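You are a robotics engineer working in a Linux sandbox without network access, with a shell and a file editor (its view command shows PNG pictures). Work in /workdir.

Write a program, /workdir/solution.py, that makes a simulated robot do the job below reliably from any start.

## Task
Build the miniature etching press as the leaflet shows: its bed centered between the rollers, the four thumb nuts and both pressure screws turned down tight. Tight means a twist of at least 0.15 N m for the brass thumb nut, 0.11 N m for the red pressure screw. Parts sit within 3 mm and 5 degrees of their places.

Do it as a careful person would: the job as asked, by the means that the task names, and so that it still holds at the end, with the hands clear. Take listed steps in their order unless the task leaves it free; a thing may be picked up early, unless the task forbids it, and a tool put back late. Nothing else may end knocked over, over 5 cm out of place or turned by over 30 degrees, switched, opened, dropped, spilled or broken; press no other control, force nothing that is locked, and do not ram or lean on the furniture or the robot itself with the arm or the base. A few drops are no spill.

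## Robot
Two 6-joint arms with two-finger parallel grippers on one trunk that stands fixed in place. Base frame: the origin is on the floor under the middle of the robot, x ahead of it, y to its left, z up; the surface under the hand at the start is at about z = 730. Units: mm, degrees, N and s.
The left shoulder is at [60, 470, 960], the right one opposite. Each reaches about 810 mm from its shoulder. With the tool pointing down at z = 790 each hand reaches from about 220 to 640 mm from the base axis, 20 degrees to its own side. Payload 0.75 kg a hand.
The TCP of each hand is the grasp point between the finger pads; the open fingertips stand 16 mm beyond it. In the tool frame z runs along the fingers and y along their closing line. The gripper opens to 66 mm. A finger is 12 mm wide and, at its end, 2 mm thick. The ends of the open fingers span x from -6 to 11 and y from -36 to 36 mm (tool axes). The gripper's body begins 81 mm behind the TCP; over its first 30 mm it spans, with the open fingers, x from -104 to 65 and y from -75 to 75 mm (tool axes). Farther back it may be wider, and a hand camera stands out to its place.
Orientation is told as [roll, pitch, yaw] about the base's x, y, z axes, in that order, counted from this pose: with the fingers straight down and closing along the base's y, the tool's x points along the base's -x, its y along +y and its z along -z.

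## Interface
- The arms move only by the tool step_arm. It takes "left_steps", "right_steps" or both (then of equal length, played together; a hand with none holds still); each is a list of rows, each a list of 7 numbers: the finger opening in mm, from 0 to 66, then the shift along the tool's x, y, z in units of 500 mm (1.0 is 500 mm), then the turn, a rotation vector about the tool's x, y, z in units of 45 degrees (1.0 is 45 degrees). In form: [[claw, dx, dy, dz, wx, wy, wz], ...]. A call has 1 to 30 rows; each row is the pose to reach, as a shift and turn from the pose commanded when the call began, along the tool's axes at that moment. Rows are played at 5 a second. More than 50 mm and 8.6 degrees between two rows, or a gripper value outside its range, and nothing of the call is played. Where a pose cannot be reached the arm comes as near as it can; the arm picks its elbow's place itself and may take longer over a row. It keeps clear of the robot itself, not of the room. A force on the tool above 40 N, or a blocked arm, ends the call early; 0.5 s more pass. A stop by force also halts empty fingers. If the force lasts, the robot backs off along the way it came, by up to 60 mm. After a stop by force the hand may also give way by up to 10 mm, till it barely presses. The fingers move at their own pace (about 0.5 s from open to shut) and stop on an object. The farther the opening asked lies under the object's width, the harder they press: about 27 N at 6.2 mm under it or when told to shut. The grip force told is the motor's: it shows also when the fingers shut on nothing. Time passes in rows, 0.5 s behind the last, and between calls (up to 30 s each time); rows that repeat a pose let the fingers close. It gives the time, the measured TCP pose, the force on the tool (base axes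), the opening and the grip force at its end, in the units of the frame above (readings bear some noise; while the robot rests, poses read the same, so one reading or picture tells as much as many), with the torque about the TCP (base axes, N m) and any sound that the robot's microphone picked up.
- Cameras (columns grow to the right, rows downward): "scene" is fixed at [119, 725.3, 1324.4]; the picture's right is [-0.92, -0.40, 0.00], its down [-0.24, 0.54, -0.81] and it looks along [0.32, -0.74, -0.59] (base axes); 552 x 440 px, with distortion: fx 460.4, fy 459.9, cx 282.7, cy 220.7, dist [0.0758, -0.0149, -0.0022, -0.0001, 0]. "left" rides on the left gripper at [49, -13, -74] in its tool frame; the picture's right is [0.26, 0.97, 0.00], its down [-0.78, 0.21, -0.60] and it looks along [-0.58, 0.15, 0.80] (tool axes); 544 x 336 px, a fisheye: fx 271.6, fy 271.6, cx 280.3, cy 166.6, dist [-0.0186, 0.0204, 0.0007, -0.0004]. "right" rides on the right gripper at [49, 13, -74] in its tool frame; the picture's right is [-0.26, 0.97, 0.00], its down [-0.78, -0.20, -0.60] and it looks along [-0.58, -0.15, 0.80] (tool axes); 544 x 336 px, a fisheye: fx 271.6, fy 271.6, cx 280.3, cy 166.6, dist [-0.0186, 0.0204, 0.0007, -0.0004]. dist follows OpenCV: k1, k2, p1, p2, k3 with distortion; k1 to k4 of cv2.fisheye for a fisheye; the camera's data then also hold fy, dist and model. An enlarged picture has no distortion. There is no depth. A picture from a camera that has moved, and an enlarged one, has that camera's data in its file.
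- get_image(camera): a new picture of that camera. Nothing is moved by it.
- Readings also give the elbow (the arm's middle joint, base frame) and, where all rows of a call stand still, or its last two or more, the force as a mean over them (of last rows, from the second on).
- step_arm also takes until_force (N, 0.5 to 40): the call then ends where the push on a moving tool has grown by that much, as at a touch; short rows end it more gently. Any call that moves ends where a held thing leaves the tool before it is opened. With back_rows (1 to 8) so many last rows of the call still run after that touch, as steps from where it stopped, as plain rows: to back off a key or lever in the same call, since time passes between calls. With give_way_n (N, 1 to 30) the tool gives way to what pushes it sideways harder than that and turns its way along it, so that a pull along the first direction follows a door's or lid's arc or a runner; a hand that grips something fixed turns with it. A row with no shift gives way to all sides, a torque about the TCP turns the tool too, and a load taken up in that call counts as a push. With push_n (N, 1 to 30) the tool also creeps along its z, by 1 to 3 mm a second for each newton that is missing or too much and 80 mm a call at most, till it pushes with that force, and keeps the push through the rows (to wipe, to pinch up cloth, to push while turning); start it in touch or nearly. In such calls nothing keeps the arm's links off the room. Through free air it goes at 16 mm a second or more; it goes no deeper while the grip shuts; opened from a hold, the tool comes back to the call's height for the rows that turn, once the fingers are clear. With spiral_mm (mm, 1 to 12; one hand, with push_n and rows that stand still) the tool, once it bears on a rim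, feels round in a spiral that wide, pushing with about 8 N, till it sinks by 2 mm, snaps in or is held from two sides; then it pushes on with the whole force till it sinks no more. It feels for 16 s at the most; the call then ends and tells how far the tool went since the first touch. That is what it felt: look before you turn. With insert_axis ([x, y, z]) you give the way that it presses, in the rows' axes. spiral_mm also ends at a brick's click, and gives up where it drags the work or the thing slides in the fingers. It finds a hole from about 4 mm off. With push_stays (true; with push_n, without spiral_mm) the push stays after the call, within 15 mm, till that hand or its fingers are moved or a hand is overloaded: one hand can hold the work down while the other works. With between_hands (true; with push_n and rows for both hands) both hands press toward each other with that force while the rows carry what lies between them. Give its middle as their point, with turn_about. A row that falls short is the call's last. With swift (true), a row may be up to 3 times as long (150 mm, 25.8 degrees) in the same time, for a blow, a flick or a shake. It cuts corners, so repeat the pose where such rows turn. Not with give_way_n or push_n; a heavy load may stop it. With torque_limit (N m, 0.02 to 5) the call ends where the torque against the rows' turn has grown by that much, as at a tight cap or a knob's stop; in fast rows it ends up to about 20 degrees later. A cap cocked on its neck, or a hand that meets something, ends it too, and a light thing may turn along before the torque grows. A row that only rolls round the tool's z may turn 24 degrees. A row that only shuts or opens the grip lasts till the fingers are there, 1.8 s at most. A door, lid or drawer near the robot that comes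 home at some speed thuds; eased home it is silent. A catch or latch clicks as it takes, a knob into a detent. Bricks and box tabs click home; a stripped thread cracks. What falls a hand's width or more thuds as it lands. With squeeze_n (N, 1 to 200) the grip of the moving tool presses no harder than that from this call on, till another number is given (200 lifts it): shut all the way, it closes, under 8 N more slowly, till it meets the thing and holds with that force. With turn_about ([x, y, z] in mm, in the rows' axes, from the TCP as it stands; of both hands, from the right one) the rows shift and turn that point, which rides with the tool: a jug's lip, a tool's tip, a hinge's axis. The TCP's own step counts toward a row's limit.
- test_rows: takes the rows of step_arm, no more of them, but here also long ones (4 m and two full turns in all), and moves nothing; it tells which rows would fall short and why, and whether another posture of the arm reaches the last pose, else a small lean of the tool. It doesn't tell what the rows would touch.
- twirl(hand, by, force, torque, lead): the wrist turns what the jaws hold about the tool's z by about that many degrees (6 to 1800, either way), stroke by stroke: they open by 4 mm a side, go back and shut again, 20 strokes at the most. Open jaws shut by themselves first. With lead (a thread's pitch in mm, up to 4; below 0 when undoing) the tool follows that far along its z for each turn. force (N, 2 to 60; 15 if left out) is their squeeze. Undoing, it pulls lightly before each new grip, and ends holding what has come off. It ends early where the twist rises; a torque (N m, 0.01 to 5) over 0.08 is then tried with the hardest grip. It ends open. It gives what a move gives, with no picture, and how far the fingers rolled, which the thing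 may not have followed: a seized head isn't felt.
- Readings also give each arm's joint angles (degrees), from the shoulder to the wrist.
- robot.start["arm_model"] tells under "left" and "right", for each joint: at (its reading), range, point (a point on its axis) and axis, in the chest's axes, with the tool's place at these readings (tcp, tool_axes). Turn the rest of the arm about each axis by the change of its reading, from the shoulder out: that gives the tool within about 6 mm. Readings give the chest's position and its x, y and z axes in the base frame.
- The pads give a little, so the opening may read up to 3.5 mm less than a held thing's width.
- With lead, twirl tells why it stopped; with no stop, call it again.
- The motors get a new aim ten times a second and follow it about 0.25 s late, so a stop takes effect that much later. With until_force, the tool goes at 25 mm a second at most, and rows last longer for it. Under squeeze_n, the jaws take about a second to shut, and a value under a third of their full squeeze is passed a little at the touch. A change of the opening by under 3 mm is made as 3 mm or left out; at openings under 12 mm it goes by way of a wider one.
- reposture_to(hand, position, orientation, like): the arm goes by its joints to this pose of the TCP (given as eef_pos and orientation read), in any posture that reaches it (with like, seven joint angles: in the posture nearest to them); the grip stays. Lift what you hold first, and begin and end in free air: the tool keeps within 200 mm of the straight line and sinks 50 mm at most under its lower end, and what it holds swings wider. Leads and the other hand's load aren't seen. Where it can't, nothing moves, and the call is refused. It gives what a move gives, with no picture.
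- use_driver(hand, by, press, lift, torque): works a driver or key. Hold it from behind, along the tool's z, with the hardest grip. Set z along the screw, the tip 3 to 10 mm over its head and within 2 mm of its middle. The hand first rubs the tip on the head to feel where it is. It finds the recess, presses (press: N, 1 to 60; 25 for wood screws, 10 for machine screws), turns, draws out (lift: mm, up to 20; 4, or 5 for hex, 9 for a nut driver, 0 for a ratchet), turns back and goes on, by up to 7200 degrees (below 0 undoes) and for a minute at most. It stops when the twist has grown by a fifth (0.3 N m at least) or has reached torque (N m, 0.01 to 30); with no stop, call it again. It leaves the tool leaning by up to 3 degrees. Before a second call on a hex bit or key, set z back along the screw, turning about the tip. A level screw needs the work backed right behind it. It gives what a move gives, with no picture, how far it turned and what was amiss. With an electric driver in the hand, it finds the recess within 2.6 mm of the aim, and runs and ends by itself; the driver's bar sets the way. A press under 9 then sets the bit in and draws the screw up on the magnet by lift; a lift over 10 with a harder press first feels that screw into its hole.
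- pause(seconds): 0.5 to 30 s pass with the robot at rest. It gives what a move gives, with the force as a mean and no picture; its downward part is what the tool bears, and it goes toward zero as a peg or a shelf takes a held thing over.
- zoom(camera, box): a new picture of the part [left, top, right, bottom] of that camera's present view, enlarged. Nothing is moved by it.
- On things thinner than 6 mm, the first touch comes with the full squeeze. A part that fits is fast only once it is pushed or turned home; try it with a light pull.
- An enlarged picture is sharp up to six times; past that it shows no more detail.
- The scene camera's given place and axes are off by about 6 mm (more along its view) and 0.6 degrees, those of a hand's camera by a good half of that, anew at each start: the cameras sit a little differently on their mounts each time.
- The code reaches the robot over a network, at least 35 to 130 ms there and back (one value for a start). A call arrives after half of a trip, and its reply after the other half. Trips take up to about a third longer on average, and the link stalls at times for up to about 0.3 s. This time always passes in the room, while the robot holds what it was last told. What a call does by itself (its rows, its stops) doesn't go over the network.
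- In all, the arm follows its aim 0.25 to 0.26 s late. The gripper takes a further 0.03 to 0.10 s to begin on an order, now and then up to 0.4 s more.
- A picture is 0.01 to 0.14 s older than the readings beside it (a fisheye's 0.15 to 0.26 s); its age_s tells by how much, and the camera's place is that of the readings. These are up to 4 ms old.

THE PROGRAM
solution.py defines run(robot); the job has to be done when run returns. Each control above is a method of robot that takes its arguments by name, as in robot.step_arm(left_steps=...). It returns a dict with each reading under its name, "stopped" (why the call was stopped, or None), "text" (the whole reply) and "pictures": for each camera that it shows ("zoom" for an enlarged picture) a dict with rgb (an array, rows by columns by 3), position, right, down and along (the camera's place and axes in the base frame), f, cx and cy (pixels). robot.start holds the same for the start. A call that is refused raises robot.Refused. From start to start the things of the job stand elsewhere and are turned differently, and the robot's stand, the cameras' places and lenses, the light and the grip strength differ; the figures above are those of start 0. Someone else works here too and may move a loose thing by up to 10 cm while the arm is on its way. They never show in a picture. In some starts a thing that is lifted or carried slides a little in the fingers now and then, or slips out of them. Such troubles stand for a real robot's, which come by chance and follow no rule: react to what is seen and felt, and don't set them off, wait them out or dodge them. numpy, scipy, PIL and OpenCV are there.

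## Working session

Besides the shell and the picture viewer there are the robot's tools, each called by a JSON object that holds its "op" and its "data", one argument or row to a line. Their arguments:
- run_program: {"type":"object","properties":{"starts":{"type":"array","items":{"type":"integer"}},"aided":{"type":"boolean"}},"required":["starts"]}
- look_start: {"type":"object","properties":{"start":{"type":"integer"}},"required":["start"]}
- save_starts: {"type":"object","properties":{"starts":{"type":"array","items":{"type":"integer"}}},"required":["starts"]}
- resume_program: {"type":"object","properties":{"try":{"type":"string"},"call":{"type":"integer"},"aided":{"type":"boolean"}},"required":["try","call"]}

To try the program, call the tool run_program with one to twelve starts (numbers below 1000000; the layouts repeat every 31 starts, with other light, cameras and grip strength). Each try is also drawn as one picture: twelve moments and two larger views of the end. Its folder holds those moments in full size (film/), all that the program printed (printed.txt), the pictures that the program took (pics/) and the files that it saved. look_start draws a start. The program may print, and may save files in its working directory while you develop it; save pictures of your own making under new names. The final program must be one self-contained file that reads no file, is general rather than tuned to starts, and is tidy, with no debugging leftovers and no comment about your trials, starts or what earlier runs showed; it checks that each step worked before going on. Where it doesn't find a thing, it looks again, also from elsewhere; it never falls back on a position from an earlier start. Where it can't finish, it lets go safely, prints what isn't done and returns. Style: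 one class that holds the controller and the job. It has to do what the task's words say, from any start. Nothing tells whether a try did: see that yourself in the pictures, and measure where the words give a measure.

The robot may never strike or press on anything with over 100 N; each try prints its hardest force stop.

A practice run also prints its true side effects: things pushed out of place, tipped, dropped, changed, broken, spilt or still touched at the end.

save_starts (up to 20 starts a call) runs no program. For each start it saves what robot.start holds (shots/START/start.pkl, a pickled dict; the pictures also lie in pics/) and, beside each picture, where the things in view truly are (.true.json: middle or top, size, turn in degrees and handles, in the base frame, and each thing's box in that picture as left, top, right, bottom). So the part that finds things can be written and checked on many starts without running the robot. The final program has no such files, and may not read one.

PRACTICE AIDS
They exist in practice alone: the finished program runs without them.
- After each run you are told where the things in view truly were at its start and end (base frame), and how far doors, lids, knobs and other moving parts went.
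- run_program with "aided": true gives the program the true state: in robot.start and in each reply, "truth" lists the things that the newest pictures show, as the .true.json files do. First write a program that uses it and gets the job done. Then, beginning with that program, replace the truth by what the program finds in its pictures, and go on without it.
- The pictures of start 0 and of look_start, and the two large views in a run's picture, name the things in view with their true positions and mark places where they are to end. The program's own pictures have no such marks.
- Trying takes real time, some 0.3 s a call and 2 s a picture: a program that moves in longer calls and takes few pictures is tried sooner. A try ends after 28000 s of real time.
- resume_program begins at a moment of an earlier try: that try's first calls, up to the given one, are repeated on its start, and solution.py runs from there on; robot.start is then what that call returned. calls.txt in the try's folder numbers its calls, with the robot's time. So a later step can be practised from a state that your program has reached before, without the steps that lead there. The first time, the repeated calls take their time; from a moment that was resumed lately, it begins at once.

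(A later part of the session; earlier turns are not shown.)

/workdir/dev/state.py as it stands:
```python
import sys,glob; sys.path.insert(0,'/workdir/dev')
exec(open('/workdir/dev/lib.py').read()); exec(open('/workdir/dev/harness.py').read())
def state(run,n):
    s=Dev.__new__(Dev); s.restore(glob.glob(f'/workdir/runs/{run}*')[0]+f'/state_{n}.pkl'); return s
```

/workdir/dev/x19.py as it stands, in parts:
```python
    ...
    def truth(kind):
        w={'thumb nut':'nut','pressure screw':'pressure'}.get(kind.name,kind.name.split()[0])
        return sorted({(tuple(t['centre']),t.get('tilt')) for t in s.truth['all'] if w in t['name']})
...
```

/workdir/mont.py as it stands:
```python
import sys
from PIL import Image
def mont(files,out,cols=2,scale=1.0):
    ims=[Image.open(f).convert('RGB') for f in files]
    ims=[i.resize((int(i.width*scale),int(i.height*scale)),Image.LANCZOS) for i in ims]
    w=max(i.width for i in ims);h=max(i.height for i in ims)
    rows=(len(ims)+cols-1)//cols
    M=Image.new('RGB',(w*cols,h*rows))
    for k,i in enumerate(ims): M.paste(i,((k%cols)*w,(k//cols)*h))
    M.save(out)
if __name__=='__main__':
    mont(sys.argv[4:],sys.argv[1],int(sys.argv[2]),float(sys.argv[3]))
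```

{"op": "run_program", "data": {
  "starts": [22,53,84,51,52,54,45,49,155,158,164,174],
  "aided": true
}}

```text
start 22: the program ran to its end; ended at 1684 s after 1096 calls; force stops 0; side effects: none; picture: runs/052_start22/film.png
truly, at the start (base frame, mm): handwheel roller middle [373.0, -98.0, 755.0], turned -79.0 degrees; miniature press bed middle [401.0, 193.0, 734.0], turned -90.0 degrees; plain steel roller middle [438.0, -74.0, 755.0], turned -79.0 degrees; brass lower bearing middle [553.0, 251.0, 739.0], turned 65.0 degrees; black upper bearing middle [258.0, 264.0, 741.0], turned -133.0 degrees; press bridge middle [290.0, 355.0, 736.0], turned -60.0 degrees; brass lower bearing middle [538.0, 53.0, 739.0], turned 3.0 degrees; black upper bearing middle [502.0, 384.0, 741.0], turned 148.0 degrees; press bridge middle [420.0, 383.0, 736.0], turned 56.0 degrees; brass thumb nut middle [234.0, 71.0, 737.0], turned -95.0 degrees; brass thumb nut middle [291.0, -47.0, 737.0], turned 3.0 degrees; red pressure screw middle [479.0, -230.0, 758.0], turned -58.0 degrees; brass thumb nut middle [221.0, -41.0, 737.0], turned -92.0 degrees; brass thumb nut middle [283.0, -252.0, 737.0], turned -71.0 degrees; red pressure screw middle [507.0, -274.0, 758.0], turned -58.0 degrees; miniature press frame middle [415.0, 80.0, 782.0], turned -90.0 degrees
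truly, at the end (base frame, mm): handwheel roller middle [276.0, 27.0, 760.0], turned -84.0 degrees; miniature press bed middle [275.0, 38.0, 777.0], turned -84.0 degrees; plain steel roller middle [274.0, 38.0, 794.0], turned -84.0 degrees; black upper bearing middle [278.0, -5.0, 797.0], turned -84.0 degrees; press bridge middle [278.0, -5.0, 818.0], turned -84.0 degrees; brass lower bearing middle [270.0, 79.0, 757.0], turned 96.0 degrees; black upper bearing middle [270.0, 79.0, 797.0], turned 95.0 degrees; press bridge middle [270.0, 79.0, 818.0], turned 96.0 degrees; brass thumb nut middle [308.0, -1.0, 829.0], turned -139.0 degrees; brass thumb nut middle [300.0, 82.0, 829.0], turned -1.0 degrees; red pressure screw middle [270.0, 79.0, 831.0], turned -77.0 degrees; brass thumb nut middle [248.0, -7.0, 829.0], turned 94.0 degrees; brass thumb nut middle [240.0, 76.0, 829.0], turned -167.0 degrees; red pressure screw middle [278.0, -5.0, 831.0], turned 18.0 degrees; screw block middle [493.0, -252.0, 741.0], turned -59.0 degrees; roller rest middle [403.0, -80.0, 743.0], turned -78.0 degrees
618 once more: the thumb nut is not where it was

start 53: the program ran to its end; ended at 1710 s after 1070 calls; force stops 0; side effects: none; picture: runs/052_start53/film.png
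truly, at the start (base frame, mm): handwheel roller middle [373.0, -98.0, 755.0], turned -79.0 degrees; miniature press bed middle [401.0, 193.0, 734.0], turned -90.0 degrees; plain steel roller middle [438.0, -74.0, 755.0], turned -79.0 degrees; brass lower bearing middle [553.0, 251.0, 739.0], turned 65.0 degrees; black upper bearing middle [258.0, 264.0, 741.0], turned -133.0 degrees; press bridge middle [290.0, 355.0, 736.0], turned -60.0 degrees; brass lower bearing middle [538.0, 54.0, 739.0], turned 4.0 degrees; black upper bearing middle [502.0, 384.0, 741.0], turned 148.0 degrees; press bridge middle [420.0, 383.0, 736.0], turned 56.0 degrees; brass thumb nut middle [234.0, 71.0, 737.0], turned -95.0 degrees; brass thumb nut middle [291.0, -47.0, 737.0], turned 3.0 degrees; red pressure screw middle [479.0, -229.0, 758.0], turned -58.0 degrees; brass thumb nut middle [221.0, -40.0, 737.0], turned -92.0 degrees; brass thumb nut middle [283.0, -252.0, 737.0], turned -71.0 degrees; red pressure screw middle [507.0, -274.0, 758.0], turned -58.0 degrees; roller rest middle [404.0, -79.0, 743.0], turned -79.0 degrees
truly, at the end (base frame, mm): handwheel roller middle [277.0, 25.0, 760.0], turned -84.0 degrees; miniature press bed middle [276.0, 36.0, 777.0], turned -84.0 degrees; plain steel roller middle [277.0, 36.0, 794.0], turned -84.0 degrees; brass lower bearing middle [281.0, -6.0, 757.0], turned 96.0 degrees; black upper bearing middle [281.0, -6.0, 797.0], turned -83.0 degrees; press bridge middle [282.0, -6.0, 818.0], turned -84.0 degrees; brass lower bearing middle [272.0, 78.0, 757.0], turned -84.0 degrees; black upper bearing middle [272.0, 78.0, 797.0], turned 96.0 degrees; press bridge middle [272.0, 77.0, 818.0], turned 96.0 degrees; brass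 thumb nut middle [251.0, -9.0, 829.0], turned 162.0 degrees; brass thumb nut middle [311.0, -2.0, 829.0], turned 39.0 degrees; red pressure screw middle [272.0, 77.0, 831.0], turned -65.0 degrees; brass thumb nut middle [242.0, 75.0, 829.0], turned -15.0 degrees; brass thumb nut middle [302.0, 81.0, 829.0], turned -10.0 degrees; red pressure screw middle [282.0, -6.0, 831.0], turned 13.0 degrees; screw block middle [493.0, -252.0, 741.0], turned -58.0 degrees
474 once more: there is no room for the fingers

start 84: the program ran to its end; ended at 1683 s after 1052 calls; force stops 0; side effects: ep bed is still touched; picture: runs/052_start84/film.png
truly, at the start (base frame, mm): handwheel roller middle [373.0, -98.0, 755.0], turned -79.0 degrees; miniature press bed middle [401.0, 193.0, 734.0], turned -90.0 degrees; plain steel roller middle [438.0, -74.0, 755.0], turned -79.0 degrees; brass lower bearing middle [553.0, 251.0, 739.0], turned 65.0 degrees; black upper bearing middle [258.0, 264.0, 741.0], turned -133.0 degrees; press bridge middle [290.0, 355.0, 736.0], turned -60.0 degrees; brass lower bearing middle [538.0, 54.0, 739.0], turned 4.0 degrees; black upper bearing middle [502.0, 384.0, 741.0], turned 148.0 degrees; press bridge middle [420.0, 383.0, 736.0], turned 56.0 degrees; brass thumb nut middle [234.0, 71.0, 737.0], turned -95.0 degrees; brass thumb nut middle [291.0, -47.0, 737.0], turned 3.0 degrees; red pressure screw middle [479.0, -229.0, 758.0], turned -58.0 degrees; brass thumb nut middle [221.0, -40.0, 737.0], turned -92.0 degrees; brass thumb nut middle [283.0, -252.0, 737.0], turned -71.0 degrees; red pressure screw middle [507.0, -274.0, 758.0], turned -58.0 degrees; roller rest middle [404.0, -79.0, 743.0], turned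 -79.0 degrees
truly, at the end (base frame, mm): handwheel roller middle [270.0, 27.0, 760.0], turned -83.0 degrees; miniature press bed middle [272.0, 35.0, 777.0], turned -84.0 degrees; plain steel roller middle [270.0, 36.0, 794.0], turned -84.0 degrees; black upper bearing middle [274.0, -7.0, 797.0], turned -84.0 degrees; press bridge middle [273.0, -6.0, 818.0], turned -83.0 degrees; brass lower bearing middle [264.0, 78.0, 757.0], turned 97.0 degrees; black upper bearing middle [265.0, 77.0, 797.0], turned 96.0 degrees; press bridge middle [264.0, 77.0, 818.0], turned 96.0 degrees; brass thumb nut middle [304.0, -3.0, 829.0], turned -141.0 degrees; brass thumb nut middle [294.0, 81.0, 829.0], turned -8.0 degrees; red pressure screw middle [264.0, 77.0, 831.0], turned -91.0 degrees; brass thumb nut middle [235.0, 74.0, 829.0], turned 155.0 degrees; brass thumb nut middle [244.0, -10.0, 829.0], turned -61.0 degrees; red pressure screw middle [273.0, -6.0, 831.0], turned 26.0 degrees; screw block middle [493.0, -251.0, 741.0], turned -58.0 degrees; roller rest middle [404.0, -79.0, 743.0], turned -78.0 degrees
443 once more: there is no room for the fingers
612 once more: there is no room for the fingers

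start 51: the program ran to its end; ended at 1531 s after 964 calls; force stops 0; side effects: none; picture: runs/052_start51/film.png
truly, at the start (base frame, mm): handwheel roller middle [504.0, -91.0, 755.0], turned -104.0 degrees; miniature press bed middle [389.0, 250.0, 734.0], turned -100.0 degrees; plain steel roller middle [572.0, -98.0, 755.0], turned -104.0 degrees; brass lower bearing middle [340.0, 374.0, 739.0], turned 38.0 degrees; black upper bearing middle [564.0, 381.0, 741.0], turned -131.0 degrees; press bridge middle [442.0, 409.0, 736.0], turned -95.0 degrees; brass lower bearing middle [574.0, 241.0, 739.0], turned 172.0 degrees; black upper bearing middle [630.0, 189.0, 741.0], turned 61.0 degrees; press bridge middle [453.0, 355.0, 736.0], turned -99.0 degrees; brass thumb nut middle [418.0, -99.0, 737.0], turned 178.0 degrees; brass thumb nut middle [375.0, -17.0, 737.0], turned -77.0 degrees; red pressure screw middle [546.0, -211.0, 739.0], turned 171.0 degrees; brass thumb nut middle [311.0, -92.0, 737.0], turned 50.0 degrees; brass thumb nut middle [379.0, -139.0, 737.0], turned -57.0 degrees; red pressure screw middle [504.0, -316.0, 758.0], turned -100.0 degrees; miniature press frame middle [465.0, 80.0, 782.0], turned -90.0 degrees
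truly, at the end (base frame, mm): handwheel roller middle [277.0, -21.0, 759.0], turned -85.0 degrees; miniature press bed middle [276.0, -12.0, 776.0], turned 95.0 degrees; plain steel roller middle [276.0, -11.0, 793.0], turned -85.0 degrees; brass lower bearing middle [273.0, 30.0, 756.0], turned 95.0 degrees; press bridge middle [272.0, 30.0, 817.0], turned -85.0 degrees; black upper bearing middle [272.0, 30.0, 796.0], turned 95.0 degrees; brass thumb nut middle [242.0, 28.0, 827.0], turned 76.0 degrees; red pressure screw middle [272.0, 30.0, 830.0], turned 88.0 degrees; brass thumb nut middle [302.0, 33.0, 828.0], turned 146.0 degrees; screw block middle [510.0, -290.0, 741.0], turned -99.0 degrees

start 52: the program ran to its end; ended at 1683 s after 1080 calls; force stops 0; side effects: none; picture: runs/052_start52/film.png
truly, at the start (base frame, mm): handwheel roller middle [445.0, -156.0, 755.0], turned -90.0 degrees; miniature press bed middle [427.0, 219.0, 734.0], turned -105.0 degrees; plain steel roller middle [513.0, -147.0, 755.0], turned -90.0 degrees; brass lower bearing middle [415.0, -55.0, 739.0], turned -78.0 degrees; black upper bearing middle [531.0, 437.0, 741.0], turned -170.0 degrees; press bridge middle [273.0, 245.0, 736.0], turned -40.0 degrees; brass lower bearing middle [563.0, 346.0, 739.0], turned -170.0 degrees; black upper bearing middle [472.0, 441.0, 741.0], turned -6.0 degrees; press bridge middle [430.0, 351.0, 736.0], turned -166.0 degrees; brass thumb nut middle [255.0, -25.0, 737.0], turned 99.0 degrees; brass thumb nut middle [249.0, -90.0, 737.0], turned -60.0 degrees; red pressure screw middle [389.0, -205.0, 739.0], turned -48.0 degrees; brass thumb nut middle [308.0, -144.0, 737.0], turned -56.0 degrees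; brass thumb nut middle [243.0, -141.0, 737.0], turned -42.0 degrees; red pressure screw middle [488.0, -320.0, 758.0], turned -80.0 degrees; miniature press frame middle [415.0, 80.0, 782.0], turned -90.0 degrees
truly, at the end (base frame, mm): handwheel roller middle [315.0, -21.0, 760.0], turned -84.0 degrees; miniature press bed middle [314.0, -13.0, 777.0], turned -84.0 degrees; plain steel roller middle [314.0, -13.0, 794.0], turned -84.0 degrees; black upper bearing middle [318.0, -54.0, 797.0], turned 96.0 degrees; press bridge middle [318.0, -54.0, 818.0], turned 95.0 degrees; brass lower bearing middle [310.0, 29.0, 757.0], turned -84.0 degrees; black upper bearing middle [309.0, 29.0, 797.0], turned -84.0 degrees; press bridge middle [309.0, 28.0, 818.0], turned -84.0 degrees; brass thumb nut middle [348.0, -51.0, 829.0], turned 30.0 degrees; brass thumb nut middle [288.0, -57.0, 829.0], turned -158.0 degrees; red pressure screw middle [309.0, 28.0, 831.0], turned 153.0 degrees; brass thumb nut middle [339.0, 32.0, 829.0], turned 96.0 degrees; brass thumb nut middle [279.0, 26.0, 829.0], turned 96.0 degrees; red pressure screw middle [318.0, -54.0, 831.0], turned -3.0 degrees; screw block middle [484.0, -294.0, 741.0], turned -80.0 degrees; roller rest middle [478.0, -144.0, 743.0], turned -91.0 degrees
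563 once more: the bridge is not where it was

start 54: the program ran to its end; ended at 1763 s after 1156 calls; force stops 0; side effects: none; picture: runs/052_start54/film.png
truly, at the start (base frame, mm): handwheel roller middle [505.0, -46.0, 755.0], turned -77.0 degrees; miniature press bed middle [534.0, 289.0, 734.0], turned -81.0 degrees; plain steel roller middle [569.0, -22.0, 755.0], turned -77.0 degrees; brass lower bearing middle [462.0, 373.0, 739.0], turned -161.0 degrees; black upper bearing middle [624.0, 135.0, 741.0], turned 136.0 degrees; press bridge middle [346.0, 422.0, 736.0], turned -144.0 degrees; brass lower bearing middle [623.0, 209.0, 739.0], turned 102.0 degrees; black upper bearing middle [300.0, 351.0, 741.0], turned 80.0 degrees; press bridge middle [539.0, 416.0, 736.0], turned -160.0 degrees; brass thumb nut middle [383.0, -19.0, 737.0], turned 126.0 degrees; brass thumb nut middle [320.0, -2.0, 737.0], turned -40.0 degrees; red pressure screw middle [486.0, -213.0, 758.0], turned -52.0 degrees; brass thumb nut middle [343.0, -64.0, 737.0], turned -58.0 degrees; brass thumb nut middle [266.0, -82.0, 737.0], turned -99.0 degrees; red pressure screw middle [518.0, -254.0, 758.0], turned -52.0 degrees; miniature press frame middle [465.0, 130.0, 782.0], turned -90.0 degrees
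truly, at the end (base frame, mm): handwheel roller middle [316.0, -23.0, 760.0], turned -84.0 degrees; miniature press bed middle [314.0, -14.0, 777.0], turned -84.0 degrees; plain steel roller middle [314.0, -14.0, 794.0], turned -84.0 degrees; brass lower bearing middle [310.0, 28.0, 757.0], turned -84.0 degrees; black upper bearing middle [310.0, 28.0, 797.0], turned 96.0 degrees; press bridge middle [310.0, 28.0, 818.0], turned -84.0 degrees; brass lower bearing middle [319.0, -55.0, 757.0], turned 96.0 degrees; press bridge middle [319.0, -56.0, 818.0], turned -84.0 degrees; brass thumb nut middle [280.0, 25.0, 829.0], turned -159.0 degrees; red pressure screw middle [310.0, 28.0, 831.0], turned -166.0 degrees; brass thumb nut middle [340.0, 31.0, 829.0], turned 85.0 degrees; brass thumb nut middle [348.0, -52.0, 829.0], turned -35.0 degrees; red pressure screw middle [319.0, -56.0, 831.0], turned 15.0 degrees; screw block middle [502.0, -234.0, 741.0], turned -52.0 degrees
222 once more: there is no room for the fingers

start 45: the program ran to its end; ended at 1846 s after 1166 calls; force stops 0; side effects: none; picture: runs/052_start45/film.png
truly, at the start (base frame, mm): handwheel roller middle [415.0, -108.0, 755.0], turned -93.0 degrees; miniature press bed middle [449.0, 260.0, 734.0], turned -97.0 degrees; plain steel roller middle [484.0, -102.0, 755.0], turned -93.0 degrees; brass lower bearing middle [562.0, -19.0, 739.0], turned 61.0 degrees; black upper bearing middle [244.0, 203.0, 741.0], turned -141.0 degrees; press bridge middle [429.0, 444.0, 736.0], turned -27.0 degrees; brass lower bearing middle [720.0, 297.0, 739.0], turned 130.0 degrees; black upper bearing middle [234.0, 18.0, 741.0], turned -31.0 degrees; press bridge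 middle [295.0, 360.0, 736.0], turned 140.0 degrees; brass thumb nut middle [272.0, -37.0, 737.0], turned -81.0 degrees; brass thumb nut middle [293.0, -107.0, 737.0], turned 19.0 degrees; red pressure screw middle [473.0, -230.0, 758.0], turned -65.0 degrees; brass thumb nut middle [354.0, -193.0, 737.0], turned -59.0 degrees; brass thumb nut middle [222.0, -96.0, 737.0], turned -86.0 degrees; red pressure screw middle [495.0, -277.0, 758.0], turned -65.0 degrees; roller rest middle [449.0, -98.0, 743.0], turned -93.0 degrees
truly, at the end (base frame, mm): handwheel roller middle [294.0, -15.0, 760.0], turned -83.0 degrees; miniature press bed middle [294.0, -7.0, 777.0], turned -84.0 degrees; plain steel roller middle [293.0, -7.0, 794.0], turned -84.0 degrees; black upper bearing middle [288.0, 35.0, 797.0], turned 97.0 degrees; press bridge middle [288.0, 35.0, 818.0], turned -84.0 degrees; brass lower bearing middle [288.0, 36.0, 757.0], turned 97.0 degrees; black upper bearing middle [298.0, -48.0, 797.0], turned 98.0 degrees; press bridge middle [298.0, -49.0, 818.0], turned 97.0 degrees; brass thumb nut middle [327.0, -45.0, 829.0], turned -28.0 degrees; brass thumb nut middle [318.0, 39.0, 829.0], turned 166.0 degrees; red pressure screw middle [288.0, 35.0, 831.0], turned 180.0 degrees; brass thumb nut middle [258.0, 32.0, 829.0], turned -156.0 degrees; brass thumb nut middle [268.0, -52.0, 829.0], turned 147.0 degrees; red pressure screw middle [298.0, -49.0, 831.0], turned 1.0 degrees; screw block middle [486.0, -252.0, 741.0], turned -67.0 degrees; roller rest middle [449.0, -98.0, 743.0], turned -93.0 degrees
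511 once more: the upper bearing is not where it was

start 49: the program ran to its end; ended at 1765 s after 1129 calls; force stops 0; side effects: none; picture: runs/052_start49/film.png
truly, at the start (base frame, mm): handwheel roller middle [449.0, -106.0, 755.0], turned -63.0 degrees; miniature press bed middle [414.0, 252.0, 734.0], turned -101.0 degrees; plain steel roller middle [505.0, -66.0, 755.0], turned -63.0 degrees; brass lower bearing middle [335.0, 377.0, 739.0], turned -129.0 degrees; black upper bearing middle [275.0, 174.0, 741.0], turned -155.0 degrees; press bridge middle [621.0, 395.0, 736.0], turned -75.0 degrees; brass lower bearing middle [551.0, 291.0, 739.0], turned -5.0 degrees; black upper bearing middle [416.0, 485.0, 741.0], turned 173.0 degrees; press bridge middle [439.0, 373.0, 736.0], turned -135.0 degrees; brass thumb nut middle [306.0, -47.0, 737.0], turned -121.0 degrees; brass thumb nut middle [215.0, -85.0, 737.0], turned -94.0 degrees; red pressure screw middle [452.0, -254.0, 758.0], turned -76.0 degrees; brass thumb nut middle [345.0, -137.0, 737.0], turned -108.0 degrees; brass thumb nut middle [351.0, -201.0, 737.0], turned -59.0 degrees; red pressure screw middle [464.0, -305.0, 758.0], turned -76.0 degrees; miniature press frame middle [415.0, 80.0, 782.0], turned -90.0 degrees
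truly, at the end (base frame, mm): handwheel roller middle [290.0, -17.0, 760.0], turned -84.0 degrees; miniature press bed middle [290.0, -8.0, 777.0], turned -84.0 degrees; plain steel roller middle [288.0, -7.0, 794.0], turned -84.0 degrees; brass lower bearing middle [284.0, 34.0, 757.0], turned -84.0 degrees; black upper bearing middle [293.0, -49.0, 797.0], turned -84.0 degrees; press bridge middle [284.0, 34.0, 818.0], turned -84.0 degrees; black upper bearing middle [284.0, 34.0, 797.0], turned 96.0 degrees; press bridge middle [293.0, -50.0, 818.0], turned -84.0 degrees; brass thumb nut middle [323.0, -46.0, 829.0], turned -68.0 degrees; red pressure screw middle [284.0, 34.0, 831.0], turned 168.0 degrees; brass thumb nut middle [314.0, 37.0, 829.0], turned 52.0 degrees; brass thumb nut middle [255.0, 31.0, 829.0], turned -152.0 degrees; red pressure screw middle [293.0, -50.0, 831.0], turned 3.0 degrees; screw block middle [459.0, -280.0, 741.0], turned -77.0 degrees

start 155: the program ran to its end; ended at 1760 s after 1100 calls; force stops 0; side effects: none; picture: runs/052_start155/film.png
truly, at the start (base frame, mm): handwheel roller middle [567.0, -182.0, 755.0], turned -78.0 degrees; miniature press bed middle [525.0, 153.0, 734.0], turned -96.0 degrees; plain steel roller middle [631.0, -158.0, 755.0], turned -78.0 degrees; brass lower bearing middle [387.0, -50.0, 739.0], turned -52.0 degrees; black upper bearing middle [461.0, 235.0, 741.0], turned 49.0 degrees; press bridge middle [509.0, 373.0, 736.0], turned 41.0 degrees; brass lower bearing middle [623.0, 229.0, 739.0], turned 142.0 degrees; black upper bearing middle [547.0, 237.0, 741.0], turned -111.0 degrees; press bridge middle [367.0, 377.0, 736.0], turned -75.0 degrees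; brass thumb nut middle [458.0, -87.0, 737.0], turned -87.0 degrees; brass thumb nut middle [347.0, -114.0, 737.0], turned -63.0 degrees; red pressure screw middle [482.0, -220.0, 758.0], turned -107.0 degrees; brass thumb nut middle [387.0, -219.0, 737.0], turned -67.0 degrees; brass thumb nut middle [333.0, -214.0, 737.0], turned -107.0 degrees; red pressure screw middle [467.0, -270.0, 758.0], turned -107.0 degrees; miniature press frame middle [515.0, 30.0, 782.0], turned -90.0 degrees
truly, at the end (base frame, mm): handwheel roller middle [320.0, -30.0, 759.0], turned -86.0 degrees; miniature press bed middle [319.0, -20.0, 776.0], turned -85.0 degrees; plain steel roller middle [319.0, -21.0, 793.0], turned -86.0 degrees; brass lower bearing middle [323.0, -62.0, 756.0], turned -86.0 degrees; black upper bearing middle [322.0, -62.0, 796.0], turned 94.0 degrees; press bridge middle [322.0, -62.0, 817.0], turned 94.0 degrees; brass lower bearing middle [317.0, 22.0, 756.0], turned -86.0 degrees; black upper bearing middle [316.0, 21.0, 796.0], turned -86.0 degrees; press bridge middle [315.0, 22.0, 817.0], turned -86.0 degrees; brass thumb nut middle [346.0, 24.0, 828.0], turned 121.0 degrees; brass thumb nut middle [286.0, 19.0, 827.0], turned 155.0 degrees; red pressure screw middle [315.0, 22.0, 830.0], turned 137.0 degrees; brass thumb nut middle [352.0, -60.0, 828.0], turned 16.0 degrees; brass thumb nut middle [292.0, -64.0, 827.0], turned -100.0 degrees; red pressure screw middle [322.0, -62.0, 830.0], turned -49.0 degrees; screw block middle [475.0, -245.0, 741.0], turned -108.0 degrees

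start 158: the program ran to its end; ended at 1793 s after 1163 calls; force stops 0; side effects: none; picture: runs/052_start158/film.png
truly, at the start (base frame, mm): handwheel roller middle [587.0, -328.0, 755.0], turned -85.0 degrees; miniature press bed middle [570.0, 10.0, 734.0], turned -83.0 degrees; plain steel roller middle [654.0, -312.0, 755.0], turned -85.0 degrees; brass lower bearing middle [425.0, 84.0, 739.0], turned 142.0 degrees; black upper bearing middle [363.0, 18.0, 741.0], turned -45.0 degrees; press bridge middle [406.0, 170.0, 736.0], turned 113.0 degrees; brass lower bearing middle [339.0, 243.0, 739.0], turned 71.0 degrees; black upper bearing middle [486.0, 189.0, 741.0], turned -148.0 degrees; press bridge middle [627.0, 130.0, 736.0], turned 7.0 degrees; brass thumb nut middle [492.0, -292.0, 737.0], turned -121.0 degrees; brass thumb nut middle [518.0, -334.0, 737.0], turned -106.0 degrees; red pressure screw middle [492.0, -431.0, 758.0], turned -99.0 degrees; brass thumb nut middle [368.0, -335.0, 737.0], turned -69.0 degrees; brass thumb nut middle [378.0, -430.0, 737.0], turned -61.0 degrees; red pressure screw middle [483.0, -482.0, 758.0], turned -99.0 degrees; miniature press frame middle [515.0, -120.0, 782.0], turned -90.0 degrees
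truly, at the end (base frame, mm): handwheel roller middle [316.0, -30.0, 759.0], turned -100.0 degrees; miniature press bed middle [319.0, -19.0, 776.0], turned -100.0 degrees; plain steel roller middle [317.0, -20.0, 793.0], turned -100.0 degrees; black upper bearing middle [325.0, 21.0, 796.0], turned 80.0 degrees; press bridge middle [310.0, -61.0, 817.0], turned 79.0 degrees; brass lower bearing middle [326.0, 22.0, 756.0], turned 80.0 degrees; black upper bearing middle [310.0, -61.0, 796.0], turned -100.0 degrees; press bridge middle [325.0, 21.0, 817.0], turned -100.0 degrees; brass thumb nut middle [354.0, 16.0, 829.0], turned 9.0 degrees; brass thumb nut middle [280.0, -56.0, 827.0], turned -76.0 degrees; red pressure screw middle [324.0, 21.0, 830.0], turned 159.0 degrees; brass thumb nut middle [295.0, 27.0, 827.0], turned -163.0 degrees; red pressure screw middle [310.0, -61.0, 830.0], turned -17.0 degrees; screw block middle [488.0, -456.0, 741.0], turned -99.0 degrees; roller rest middle [613.0, -313.0, 743.0], turned -85.0 degrees
119 STOP step_arm stopped in row 2 (right hand): the held thing left the tool; the commanded pose is now the measured one
123 once more: stopped in row 2 (right hand): the held thing left the tool; the commanded pose is now the measured one
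516 once more: the upper bearing isn't down in its place
656 STOP step_arm stopped in row 7 (right hand): the held thing left the tool; the commanded pose is now the measured one
656 once more: stopped in row 7 (right hand): the held thing left the tool; the commanded pose is now the measured one

start 164: the program ran to its end; ended at 1673 s after 1079 calls; force stops 0; side effects: none; picture: runs/052_start164/film.png
truly, at the start (base frame, mm): handwheel roller middle [575.0, -199.0, 755.0], turned -95.0 degrees; miniature press bed middle [503.0, 173.0, 734.0], turned -84.0 degrees; plain steel roller middle [644.0, -195.0, 755.0], turned -95.0 degrees; brass lower bearing middle [482.0, -65.0, 739.0], turned -39.0 degrees; black upper bearing middle [355.0, 284.0, 741.0], turned 112.0 degrees; press bridge middle [354.0, 102.0, 736.0], turned -171.0 degrees; brass lower bearing middle [510.0, 390.0, 739.0], turned -86.0 degrees; black upper bearing middle [675.0, 348.0, 741.0], turned 135.0 degrees; press bridge middle [564.0, 312.0, 736.0], turned -85.0 degrees; brass thumb nut middle [320.0, -57.0, 737.0], turned -110.0 degrees; brass thumb nut middle [444.0, -134.0, 737.0], turned -75.0 degrees; red pressure screw middle [508.0, -169.0, 739.0], turned 11.0 degrees; brass thumb nut middle [397.0, -149.0, 737.0], turned -108.0 degrees; brass thumb nut middle [386.0, -283.0, 737.0], turned -63.0 degrees; red pressure screw middle [497.0, -254.0, 758.0], turned -101.0 degrees; screw block middle [502.0, -229.0, 741.0], turned -101.0 degrees
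truly, at the end (base frame, mm): handwheel roller middle [318.0, -19.0, 759.0], turned -84.0 degrees; miniature press bed middle [316.0, -11.0, 776.0], turned -84.0 degrees; plain steel roller middle [316.0, -10.0, 793.0], turned -84.0 degrees; brass lower bearing middle [322.0, -52.0, 756.0], turned -84.0 degrees; black upper bearing middle [321.0, -53.0, 796.0], turned -84.0 degrees; press bridge middle [312.0, 32.0, 817.0], turned -84.0 degrees; brass lower bearing middle [313.0, 32.0, 756.0], turned -84.0 degrees; black upper bearing middle [312.0, 31.0, 796.0], turned -84.0 degrees; press bridge middle [320.0, -52.0, 817.0], turned -84.0 degrees; brass thumb nut middle [350.0, -49.0, 828.0], turned -62.0 degrees; brass thumb nut middle [342.0, 35.0, 828.0], turned 98.0 degrees; red pressure screw middle [311.0, 32.0, 830.0], turned 1.0 degrees; brass thumb nut middle [282.0, 29.0, 827.0], turned 178.0 degrees; brass thumb nut middle [291.0, -55.0, 827.0], turned -50.0 degrees; red pressure screw middle [320.0, -52.0, 830.0], turned -29.0 degrees; screw block middle [502.0, -230.0, 741.0], turned -103.0 degrees
734 STOP step_arm stopped in row 3 (left hand): the held thing left the tool; the commanded pose is now the measured one
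930 once more: the pressure screw is out of reach

start 174: the program ran to its end; ended at 1632 s after 1085 calls; force stops 0; side effects: none; picture: runs/052_start174/film.png
truly, at the start (base frame, mm): handwheel roller middle [571.0, -124.0, 755.0], turned -97.0 degrees; miniature press bed middle [510.0, 218.0, 734.0], turned -71.0 degrees; plain steel roller middle [639.0, -122.0, 755.0], turned -97.0 degrees; brass lower bearing middle [550.0, 417.0, 739.0], turned -67.0 degrees; black upper bearing middle [663.0, 381.0, 741.0], turned -59.0 degrees; press bridge middle [446.0, 366.0, 736.0], turned 93.0 degrees; brass lower bearing middle [607.0, 326.0, 739.0], turned -1.0 degrees; black upper bearing middle [690.0, 285.0, 741.0], turned 43.0 degrees; press bridge middle [354.0, 158.0, 736.0], turned 137.0 degrees; brass thumb nut middle [351.0, 88.0, 737.0], turned -77.0 degrees; brass thumb nut middle [436.0, -18.0, 737.0], turned 46.0 degrees; red pressure screw middle [460.0, -170.0, 739.0], turned -35.0 degrees; brass thumb nut middle [372.0, -127.0, 737.0], turned -70.0 degrees; brass thumb nut middle [351.0, -220.0, 737.0], turned -68.0 degrees; red pressure screw middle [466.0, -267.0, 758.0], turned -84.0 degrees; miniature press frame middle [515.0, 80.0, 782.0], turned -90.0 degrees
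truly, at the end (base frame, mm): handwheel roller middle [315.0, -25.0, 759.0], turned -86.0 degrees; miniature press bed middle [313.0, -16.0, 776.0], turned -86.0 degrees; plain steel roller middle [314.0, -15.0, 793.0], turned -86.0 degrees; brass lower bearing middle [312.0, 26.0, 756.0], turned -86.0 degrees; black upper bearing middle [317.0, -57.0, 796.0], turned -86.0 degrees; press bridge middle [317.0, -56.0, 817.0], turned 94.0 degrees; brass lower bearing middle [318.0, -57.0, 756.0], turned 94.0 degrees; black upper bearing middle [311.0, 26.0, 796.0], turned -86.0 degrees; press bridge middle [311.0, 26.0, 817.0], turned -86.0 degrees; brass thumb nut middle [347.0, -54.0, 828.0], turned -32.0 degrees; brass thumb nut middle [341.0, 29.0, 828.0], turned -109.0 degrees; red pressure screw middle [310.0, 26.0, 830.0], turned -119.0 degrees; brass thumb nut middle [281.0, 25.0, 827.0], turned -162.0 degrees; brass thumb nut middle [287.0, -59.0, 827.0], turned -56.0 degrees; red pressure screw middle [316.0, -56.0, 830.0], turned -22.0 degrees; screw block middle [466.0, -240.0, 741.0], turned -81.0 degrees
884 STOP step_arm stopped in row 3 (right hand): the held thing left the tool; the commanded pose is now the measured one
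```

```bash
cd /workdir
cat > /tmp/t.py <<'E'
exec(open('/workdir/dev/state.py').read())
import os
for d in sorted(glob.glob('/workdir/runs/052_*')+glob.glob('/workdir/runs/046_*')+glob.glob('/workdir/runs/045_*')):
    ns=sorted(int(f.split('_')[-1][:-4]) for f in glob.glob(d+'/state_*.pkl')); out=[]
    for n in ns[0],ns[1],ns[2],ns[6],ns[-1]:
        try: s=state(os.path.basename(d),n)
        except Exception as e: out.append('?'); continue
        fr=[t for t in s.truth['all'] if 'frame' in t['name'] or n>ns[4] and 'bed' in t['name']]
        out.append('%.0f,%.0f(%s)'%(s.belief[12],s.belief[13],'%+.0f,%+.0f'%tuple(np.subtract(fr[-1]['centre'][:2],s.belief[12:14])) if fr else ''))
    print(os.path.basename(d),*out,'sd %.1f'%np.sqrt(s.doubt[12,12]))
E
python3 /tmp/t.py; python3 mont.py pics/a.png 2 1 $(ls runs/052_start84/film/* | tail -2); ls runs/052_start84/film
```

```text
045_start110 461,28(+4,+2) 461,28() 302,-16() 301,-11(+4,-1) 303,-12(+1,-3) sd 3.0
045_start112 514,78(+1,+2) 514,77() 311,-14(+4,+0) 308,-13(+7,-1) 307,-12(+2,-3) sd 3.1
045_start62 523,33(-8,-3) 523,33() 331,-18(-6,+1) 330,-16(-5,-1) 333,-16(-12,-4) sd 2.8
045_start64 462,-60(+3,-10) 462,-60() 302,-15(+3,-9) 302,-16(+3,-8) 304,-14(+0,-11) sd 2.8
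045_start65 512,-123(+3,+3) 512,-123(+3,+3) 336,-15(+5,+4) 334,-14(+6,+3) 332,-14(+2,+1) sd 2.8
045_start66 415,29(-0,+1) 416,29() 296,-12() 296,-9(-2,-1) 293,-11(+0,-1) sd 2.8
045_start68 508,27(+7,+3) 508,27() 306,-11(+9,+1) 303,-12(+12,+2) 303,-12(+7,-4) sd 3.3
045_start69 507,-18(+8,-2) 507,-18() 313,-17(+8,-2) 311,-19(+10,-0) 310,-20(+4,-3) sd 2.9
045_start70 469,72(-4,+8) 469,72() 282,-8(-0,+5) 279,-6(+3,+3) 277,-4(+0,-3) sd 3.3
045_start74 416,-22(-1,+2) 416,-22() 281,-18(-5,+1) 284,-19(-8,+2) 283,-19(-7,+0) sd 3.1
045_start75 415,-20(+0,-0) 415,-20() 280,-15(-1,-1) 283,-18(-4,+2) 285,-16(-6,-2) sd 3.2
045_start78 513,-14(+2,-6) 513,-14() 315,-10(+3,-4) 312,-9(+6,-5) 311,-11(-0,-6) sd 2.9
046_start100 508,-18(+7,-2) 508,-19() 314,-19(+7,-1) 311,-18(+10,-2) 311,-19(+4,-5) sd 3.0
046_start102 523,26(-8,+4) 523,26() 327,-16(-6,+6) 326,-12(-5,+2) 330,-16(-15,+2) sd 3.0
046_start103 468,-66(-3,-4) 468,-67() 281,-22(-2,-2) 280,-24(-1,+0) 278,-24(-1,-6) sd 3.3
046_start104 515,-20(+0,-0) 515,-20() 316,-20(+1,+1) 314,-17(+3,-2) 313,-16(-4,-5) sd 3.0
046_start107 413,80(+2,+0) 413,80() 284,-9(+2,+1) 287,-9(-1,+1) 288,-6(-2,-3) sd 3.0
046_start108 466,75(-1,+5) 466,75() 308,-15(+1,+3) 310,-12(-1,-0) 308,-12(+1,+0) sd 3.0
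046_start109 513,-14(+2,-6) 513,-14() 310,-10(+3,-3) 306,-9(+7,-4) 306,-11(+1,-7) sd 3.1
046_start111 413,78(+2,+2) 414,77() 287,-11(+2,+3) 290,-10(-1,+2) 292,-7(-4,-1) sd 3.1
046_start93 523,33(-8,-3) 523,33() 333,-15(-7,-0) 333,-13(-7,-2) 330,-14(-9,-4) sd 2.8
046_start94 513,31(+2,-1) 513,31() 308,-18(+5,-0) 306,-17(+7,-1) 308,-18(+1,-4) sd 3.0
046_start96 512,-124(+3,+4) 513,-124(+2,+4) 337,-16(+2,+4) 331,-13(+8,+1) 331,-13(+3,-1) sd 2.6
046_start98 465,80(+0,+0) 465,80() 311,-16(-0,+0) 313,-15(-2,-1) 315,-16() sd 7.4
052_start155 523,33(-8,-3) 523,34() 330,-17(-7,+1) 328,-15(-5,-1) 328,-17(-9,-3) sd 2.6
052_start158 512,-123(+3,+3) 512,-123(+3,+3) 331,-14(+6,+5) 330,-12(+7,+3) 317,-18(+2,-1) sd 3.2
052_start164 522,25(-7,+5) 522,24() 327,-18(-5,+7) 326,-13(-4,+2) 331,-13(-15,+2) sd 2.7
052_start174 513,77(+2,+3) 513,77() 316,-13(+5,+0) 315,-12(+6,-1) 315,-12(-2,-4) sd 3.1
052_start22 411,83(+4,-3) 411,84() 273,40(+2,-2) 273,42(+2,-4) 275,38(+0,-0) sd 3.0
052_start45 412,78(+3,+2) 412,79() 291,-8(+3,+2) 295,-5(-1,-1) 292,-5(+2,-2) sd 2.9
052_start49 413,78(+2,+2) 414,77() 288,-11(+2,+4) 291,-8(-1,+1) 291,-6(-1,-2) sd 3.1
052_start51 472,77(-7,+3) 472,77() 284,-9(-5,+4) 284,-8(-5,+2) 285,-7(-9,-5) sd 3.0
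052_start52 406,81(+9,-1) 406,80() 306,-13(+8,+1) 307,-10(+7,-2) 311,-9(+3,-4) sd 2.9
052_start53 409,83(+6,-3) 409,83() 274,39() 275,40(+3,-3) 275,38(+1,-2) sd 3.0
052_start54 462,131(+3,-1) 462,130(+3,-0) 310,-11(+5,-1) 313,-10(+2,-2) 314,-8(-0,-6) sd 2.8
052_start84 411,83(+4,-3) 412,83() 269,37(+2,-2) 269,38(+2,-3) 269,38(+3,-3) sd 3.0
00_0s.png
01_49s.png
02_104s.png
03_166s.png
04_259s.png
05_401s.png
06_554s.png
07_725s.png
08_894s.png
09_1109s.png
10_1366s.png
11_1683s.png
```

View /workdir/runs/052_start84/film.png

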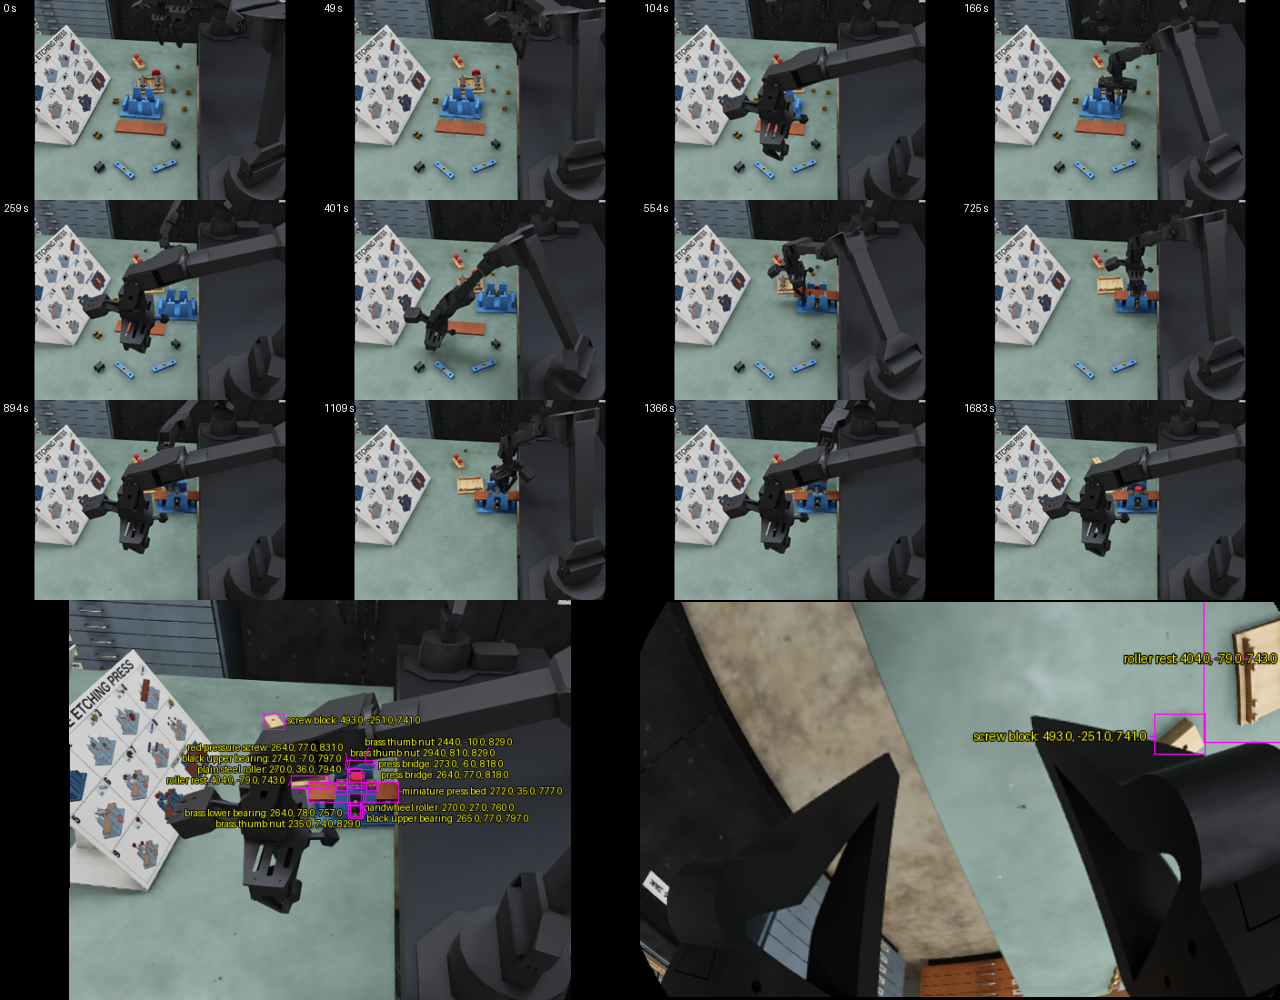

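```bash
cd /workdir; cat dev/offmc.py; grep "absorb.* frame\|JUMP" runs/052_start158/notes.txt | sed 's/  */ /g; s/\[ /[/g' | awk '{print $1,$2,$3,$(NF-2),$(NF-1),$NF}' | awk 'NR%4==0' | tr '\n' ';' | cut -c1-2500
```

```text
# Monte Carlo of the planner: layouts x joint errors x frame turns x moved / tumbled parts.  usage: offmc.py mode seed0 seed1
import sys; sys.argv,args=sys.argv[:1],sys.argv[1:]
from offplan import *
import glob,os
LAY=sorted(int(os.path.basename(p)) for p in glob.glob('/workdir/shots/*'))
class MC(Off):
    def put_aside(s,arm):
        t=arm.held; g=s.place_aside(arm); arm.held=None
        tilt=angle(g[:3,2],UP)
        if t.kind is BRIDGE and (abs(tilt-42)<3 or abs(tilt-130)<3):
            r=t.kind.rests[0 if tilt<60 else 1]
            g=min((shift(*g[:2,3],TABLE)@rot('z',a)@r@k for a in range(0,360,5) for k in HALF_TURN),key=lambda p:norm(untwist(inv(p)@g)[3:]))
        elif t.kind is SCREW and abs(tilt-100)<3: g=shift(*g[:2,3],TABLE)@rot('z',heading(g[:2,2])+90)@SCREW.rests[1]
        elif not any(angle(g[2,:3],(r@k)[2,:3])<1 for r,k in product(t.kind.rests,t.kind.alike)): raise RuntimeError('no steady place')
        t.pose=g; s.out.append('A(%d,%d,%d t%d)'%(*g[:3,3],tilt))
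    def move_frame(s,way):
        super().move_frame(way)
        s.belief[12:]+=s.rng.normal(size=3)*([2,3,1.5] if way[0] else [5,2,2])+([0,0,1.5] if way[0] else [3,0,1]); s.settle()
    def inspect(s,t): pass
    def lay(s,seat):
        if s.mode!='plain' and s.rng.random()<.25: s.disturb(seat.kind)
        super().lay(seat)
        if seat.kind in (NUT,SCREW):
            t=[t for t in s.things if t.kind is seat.kind and t.host is s.frame and norm((t.seat-seat.pose)[:2,3])<3][0]
            p=s.plan_in_place(t,t.kind.grasps[:1]); t.seat=seat.pose; s.settle()
            if p.arm is s.left: s.out.append('Lturn')
        else:
            for t in s.things:
                if t.kind is seat.kind and t.host is s.frame and norm((t.seat-seat.pose)[:2,3])<3: t.seat=nearest_alike(t.kind,seat.pose,t.seat)
            s.settle()
    def disturb(s,kind):
        if kind in (WHEEL,ROLLER) and s.mode=='move': return
        t=s.loose(kind)[s.rng.integers(len(s.loose(kind)))]
        for _ in range(200):
            i=s.rng.integers(len(kind.rests)) if s.mode=='drop' else 0
            if kind is SCREW: i=max(i,1)
            p=shift(*t.pose[:2,3]+unit(s.rng.normal(size=2))*s.rng.uniform(10,100),TABLE)@rot('z',s.rng.uniform(0,360))@kind.rests[i]
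            c=cells_of(apply(p,kind.shape.corners))
            if (c>=0).all() and (c<MAP_SIZE).all() and s.bare[c[:,0],c[:,1]].all() and all(gap(kind.shape,p,o.kind.shape,o.pose,20)>(3 if s.mode=='drop' else 10) for o in s.things if o is not t):
                t.pose=p; t.host=None; s.out.append('<%s r%d (%d,%d)>'%(kind.name,i,*p[:2,3])); return
def trial(mode,seed):
    k=LAY[seed%len(LAY)]; s=world(k); s.__class__=MC; s.mode=mode; s.rng=np.random.default_rng(seed)
    B=np.load('/workdir/dev/beliefs.npy'); s.belief[:12]=1.15*np.array([B[s.rng.integers(len(B)),j%6] for j in range(12)])
    def go(f,*a):
        for n in range(3):
            try: return f(*a)
            except RuntimeError as e: err=e; s.out.append('(%s)'%e)
        raise err
    try:
        go(s.place_frame)
        for seat in LAID+SCREWED: go(s.lay,seat)
    except RuntimeError as e: s.out.append('!!!! %s'%e)
    return k,s
if __name__=='__main__':
    for seed in range(int(args[1]),int(args[2])):
        t=time.time(); k,s=trial(args[0],seed)
        print(seed,'L%d'%k,'%.0fs'%(time.time()-t),s.belief[12:],' '.join(s.out),flush=True)
19 absorb left [516.93 -119.55 0.01];37 absorb right [511.77 -122.69 -0.61];183 absorb right [330.78 -13.97 -4.72];227 absorb left [328.14 -10.96 -4.26];289 absorb right [330.44 -11. -4.66];364 absorb right [330.78 -10.9 -4.12];403 absorb right [330.73 -11. -3.81];425 absorb right [330.74 -11.41 -3.39];467 absorb right [330.56 -10.11 -3.49];510 absorb left [330.94 -10.11 -3.69];549 absorb left [331.37 -10.25 -3.91];617 absorb left [331.41 -9.78 -4.19];681 absorb right [330.98 -10.22 -4.08];723 absorb left -10.87 -4.2 ];799 absorb left [330.16 -12.16 -3.18];821 absorb left -12.57 -11.9 ];831 absorb left [319.6 -13.48 -11.82];881 absorb right [316.6 -16.94 -12.13];946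 absorb right -16.81 -12. ];988 absorb right [316.73 -17.16 -12.02];1026 absorb right [316.6 -17.74 -11.95];1093 absorb right [317.09 -17.19 -12.09];1155 absorb left [316.86 -17.6 -11.53];
```

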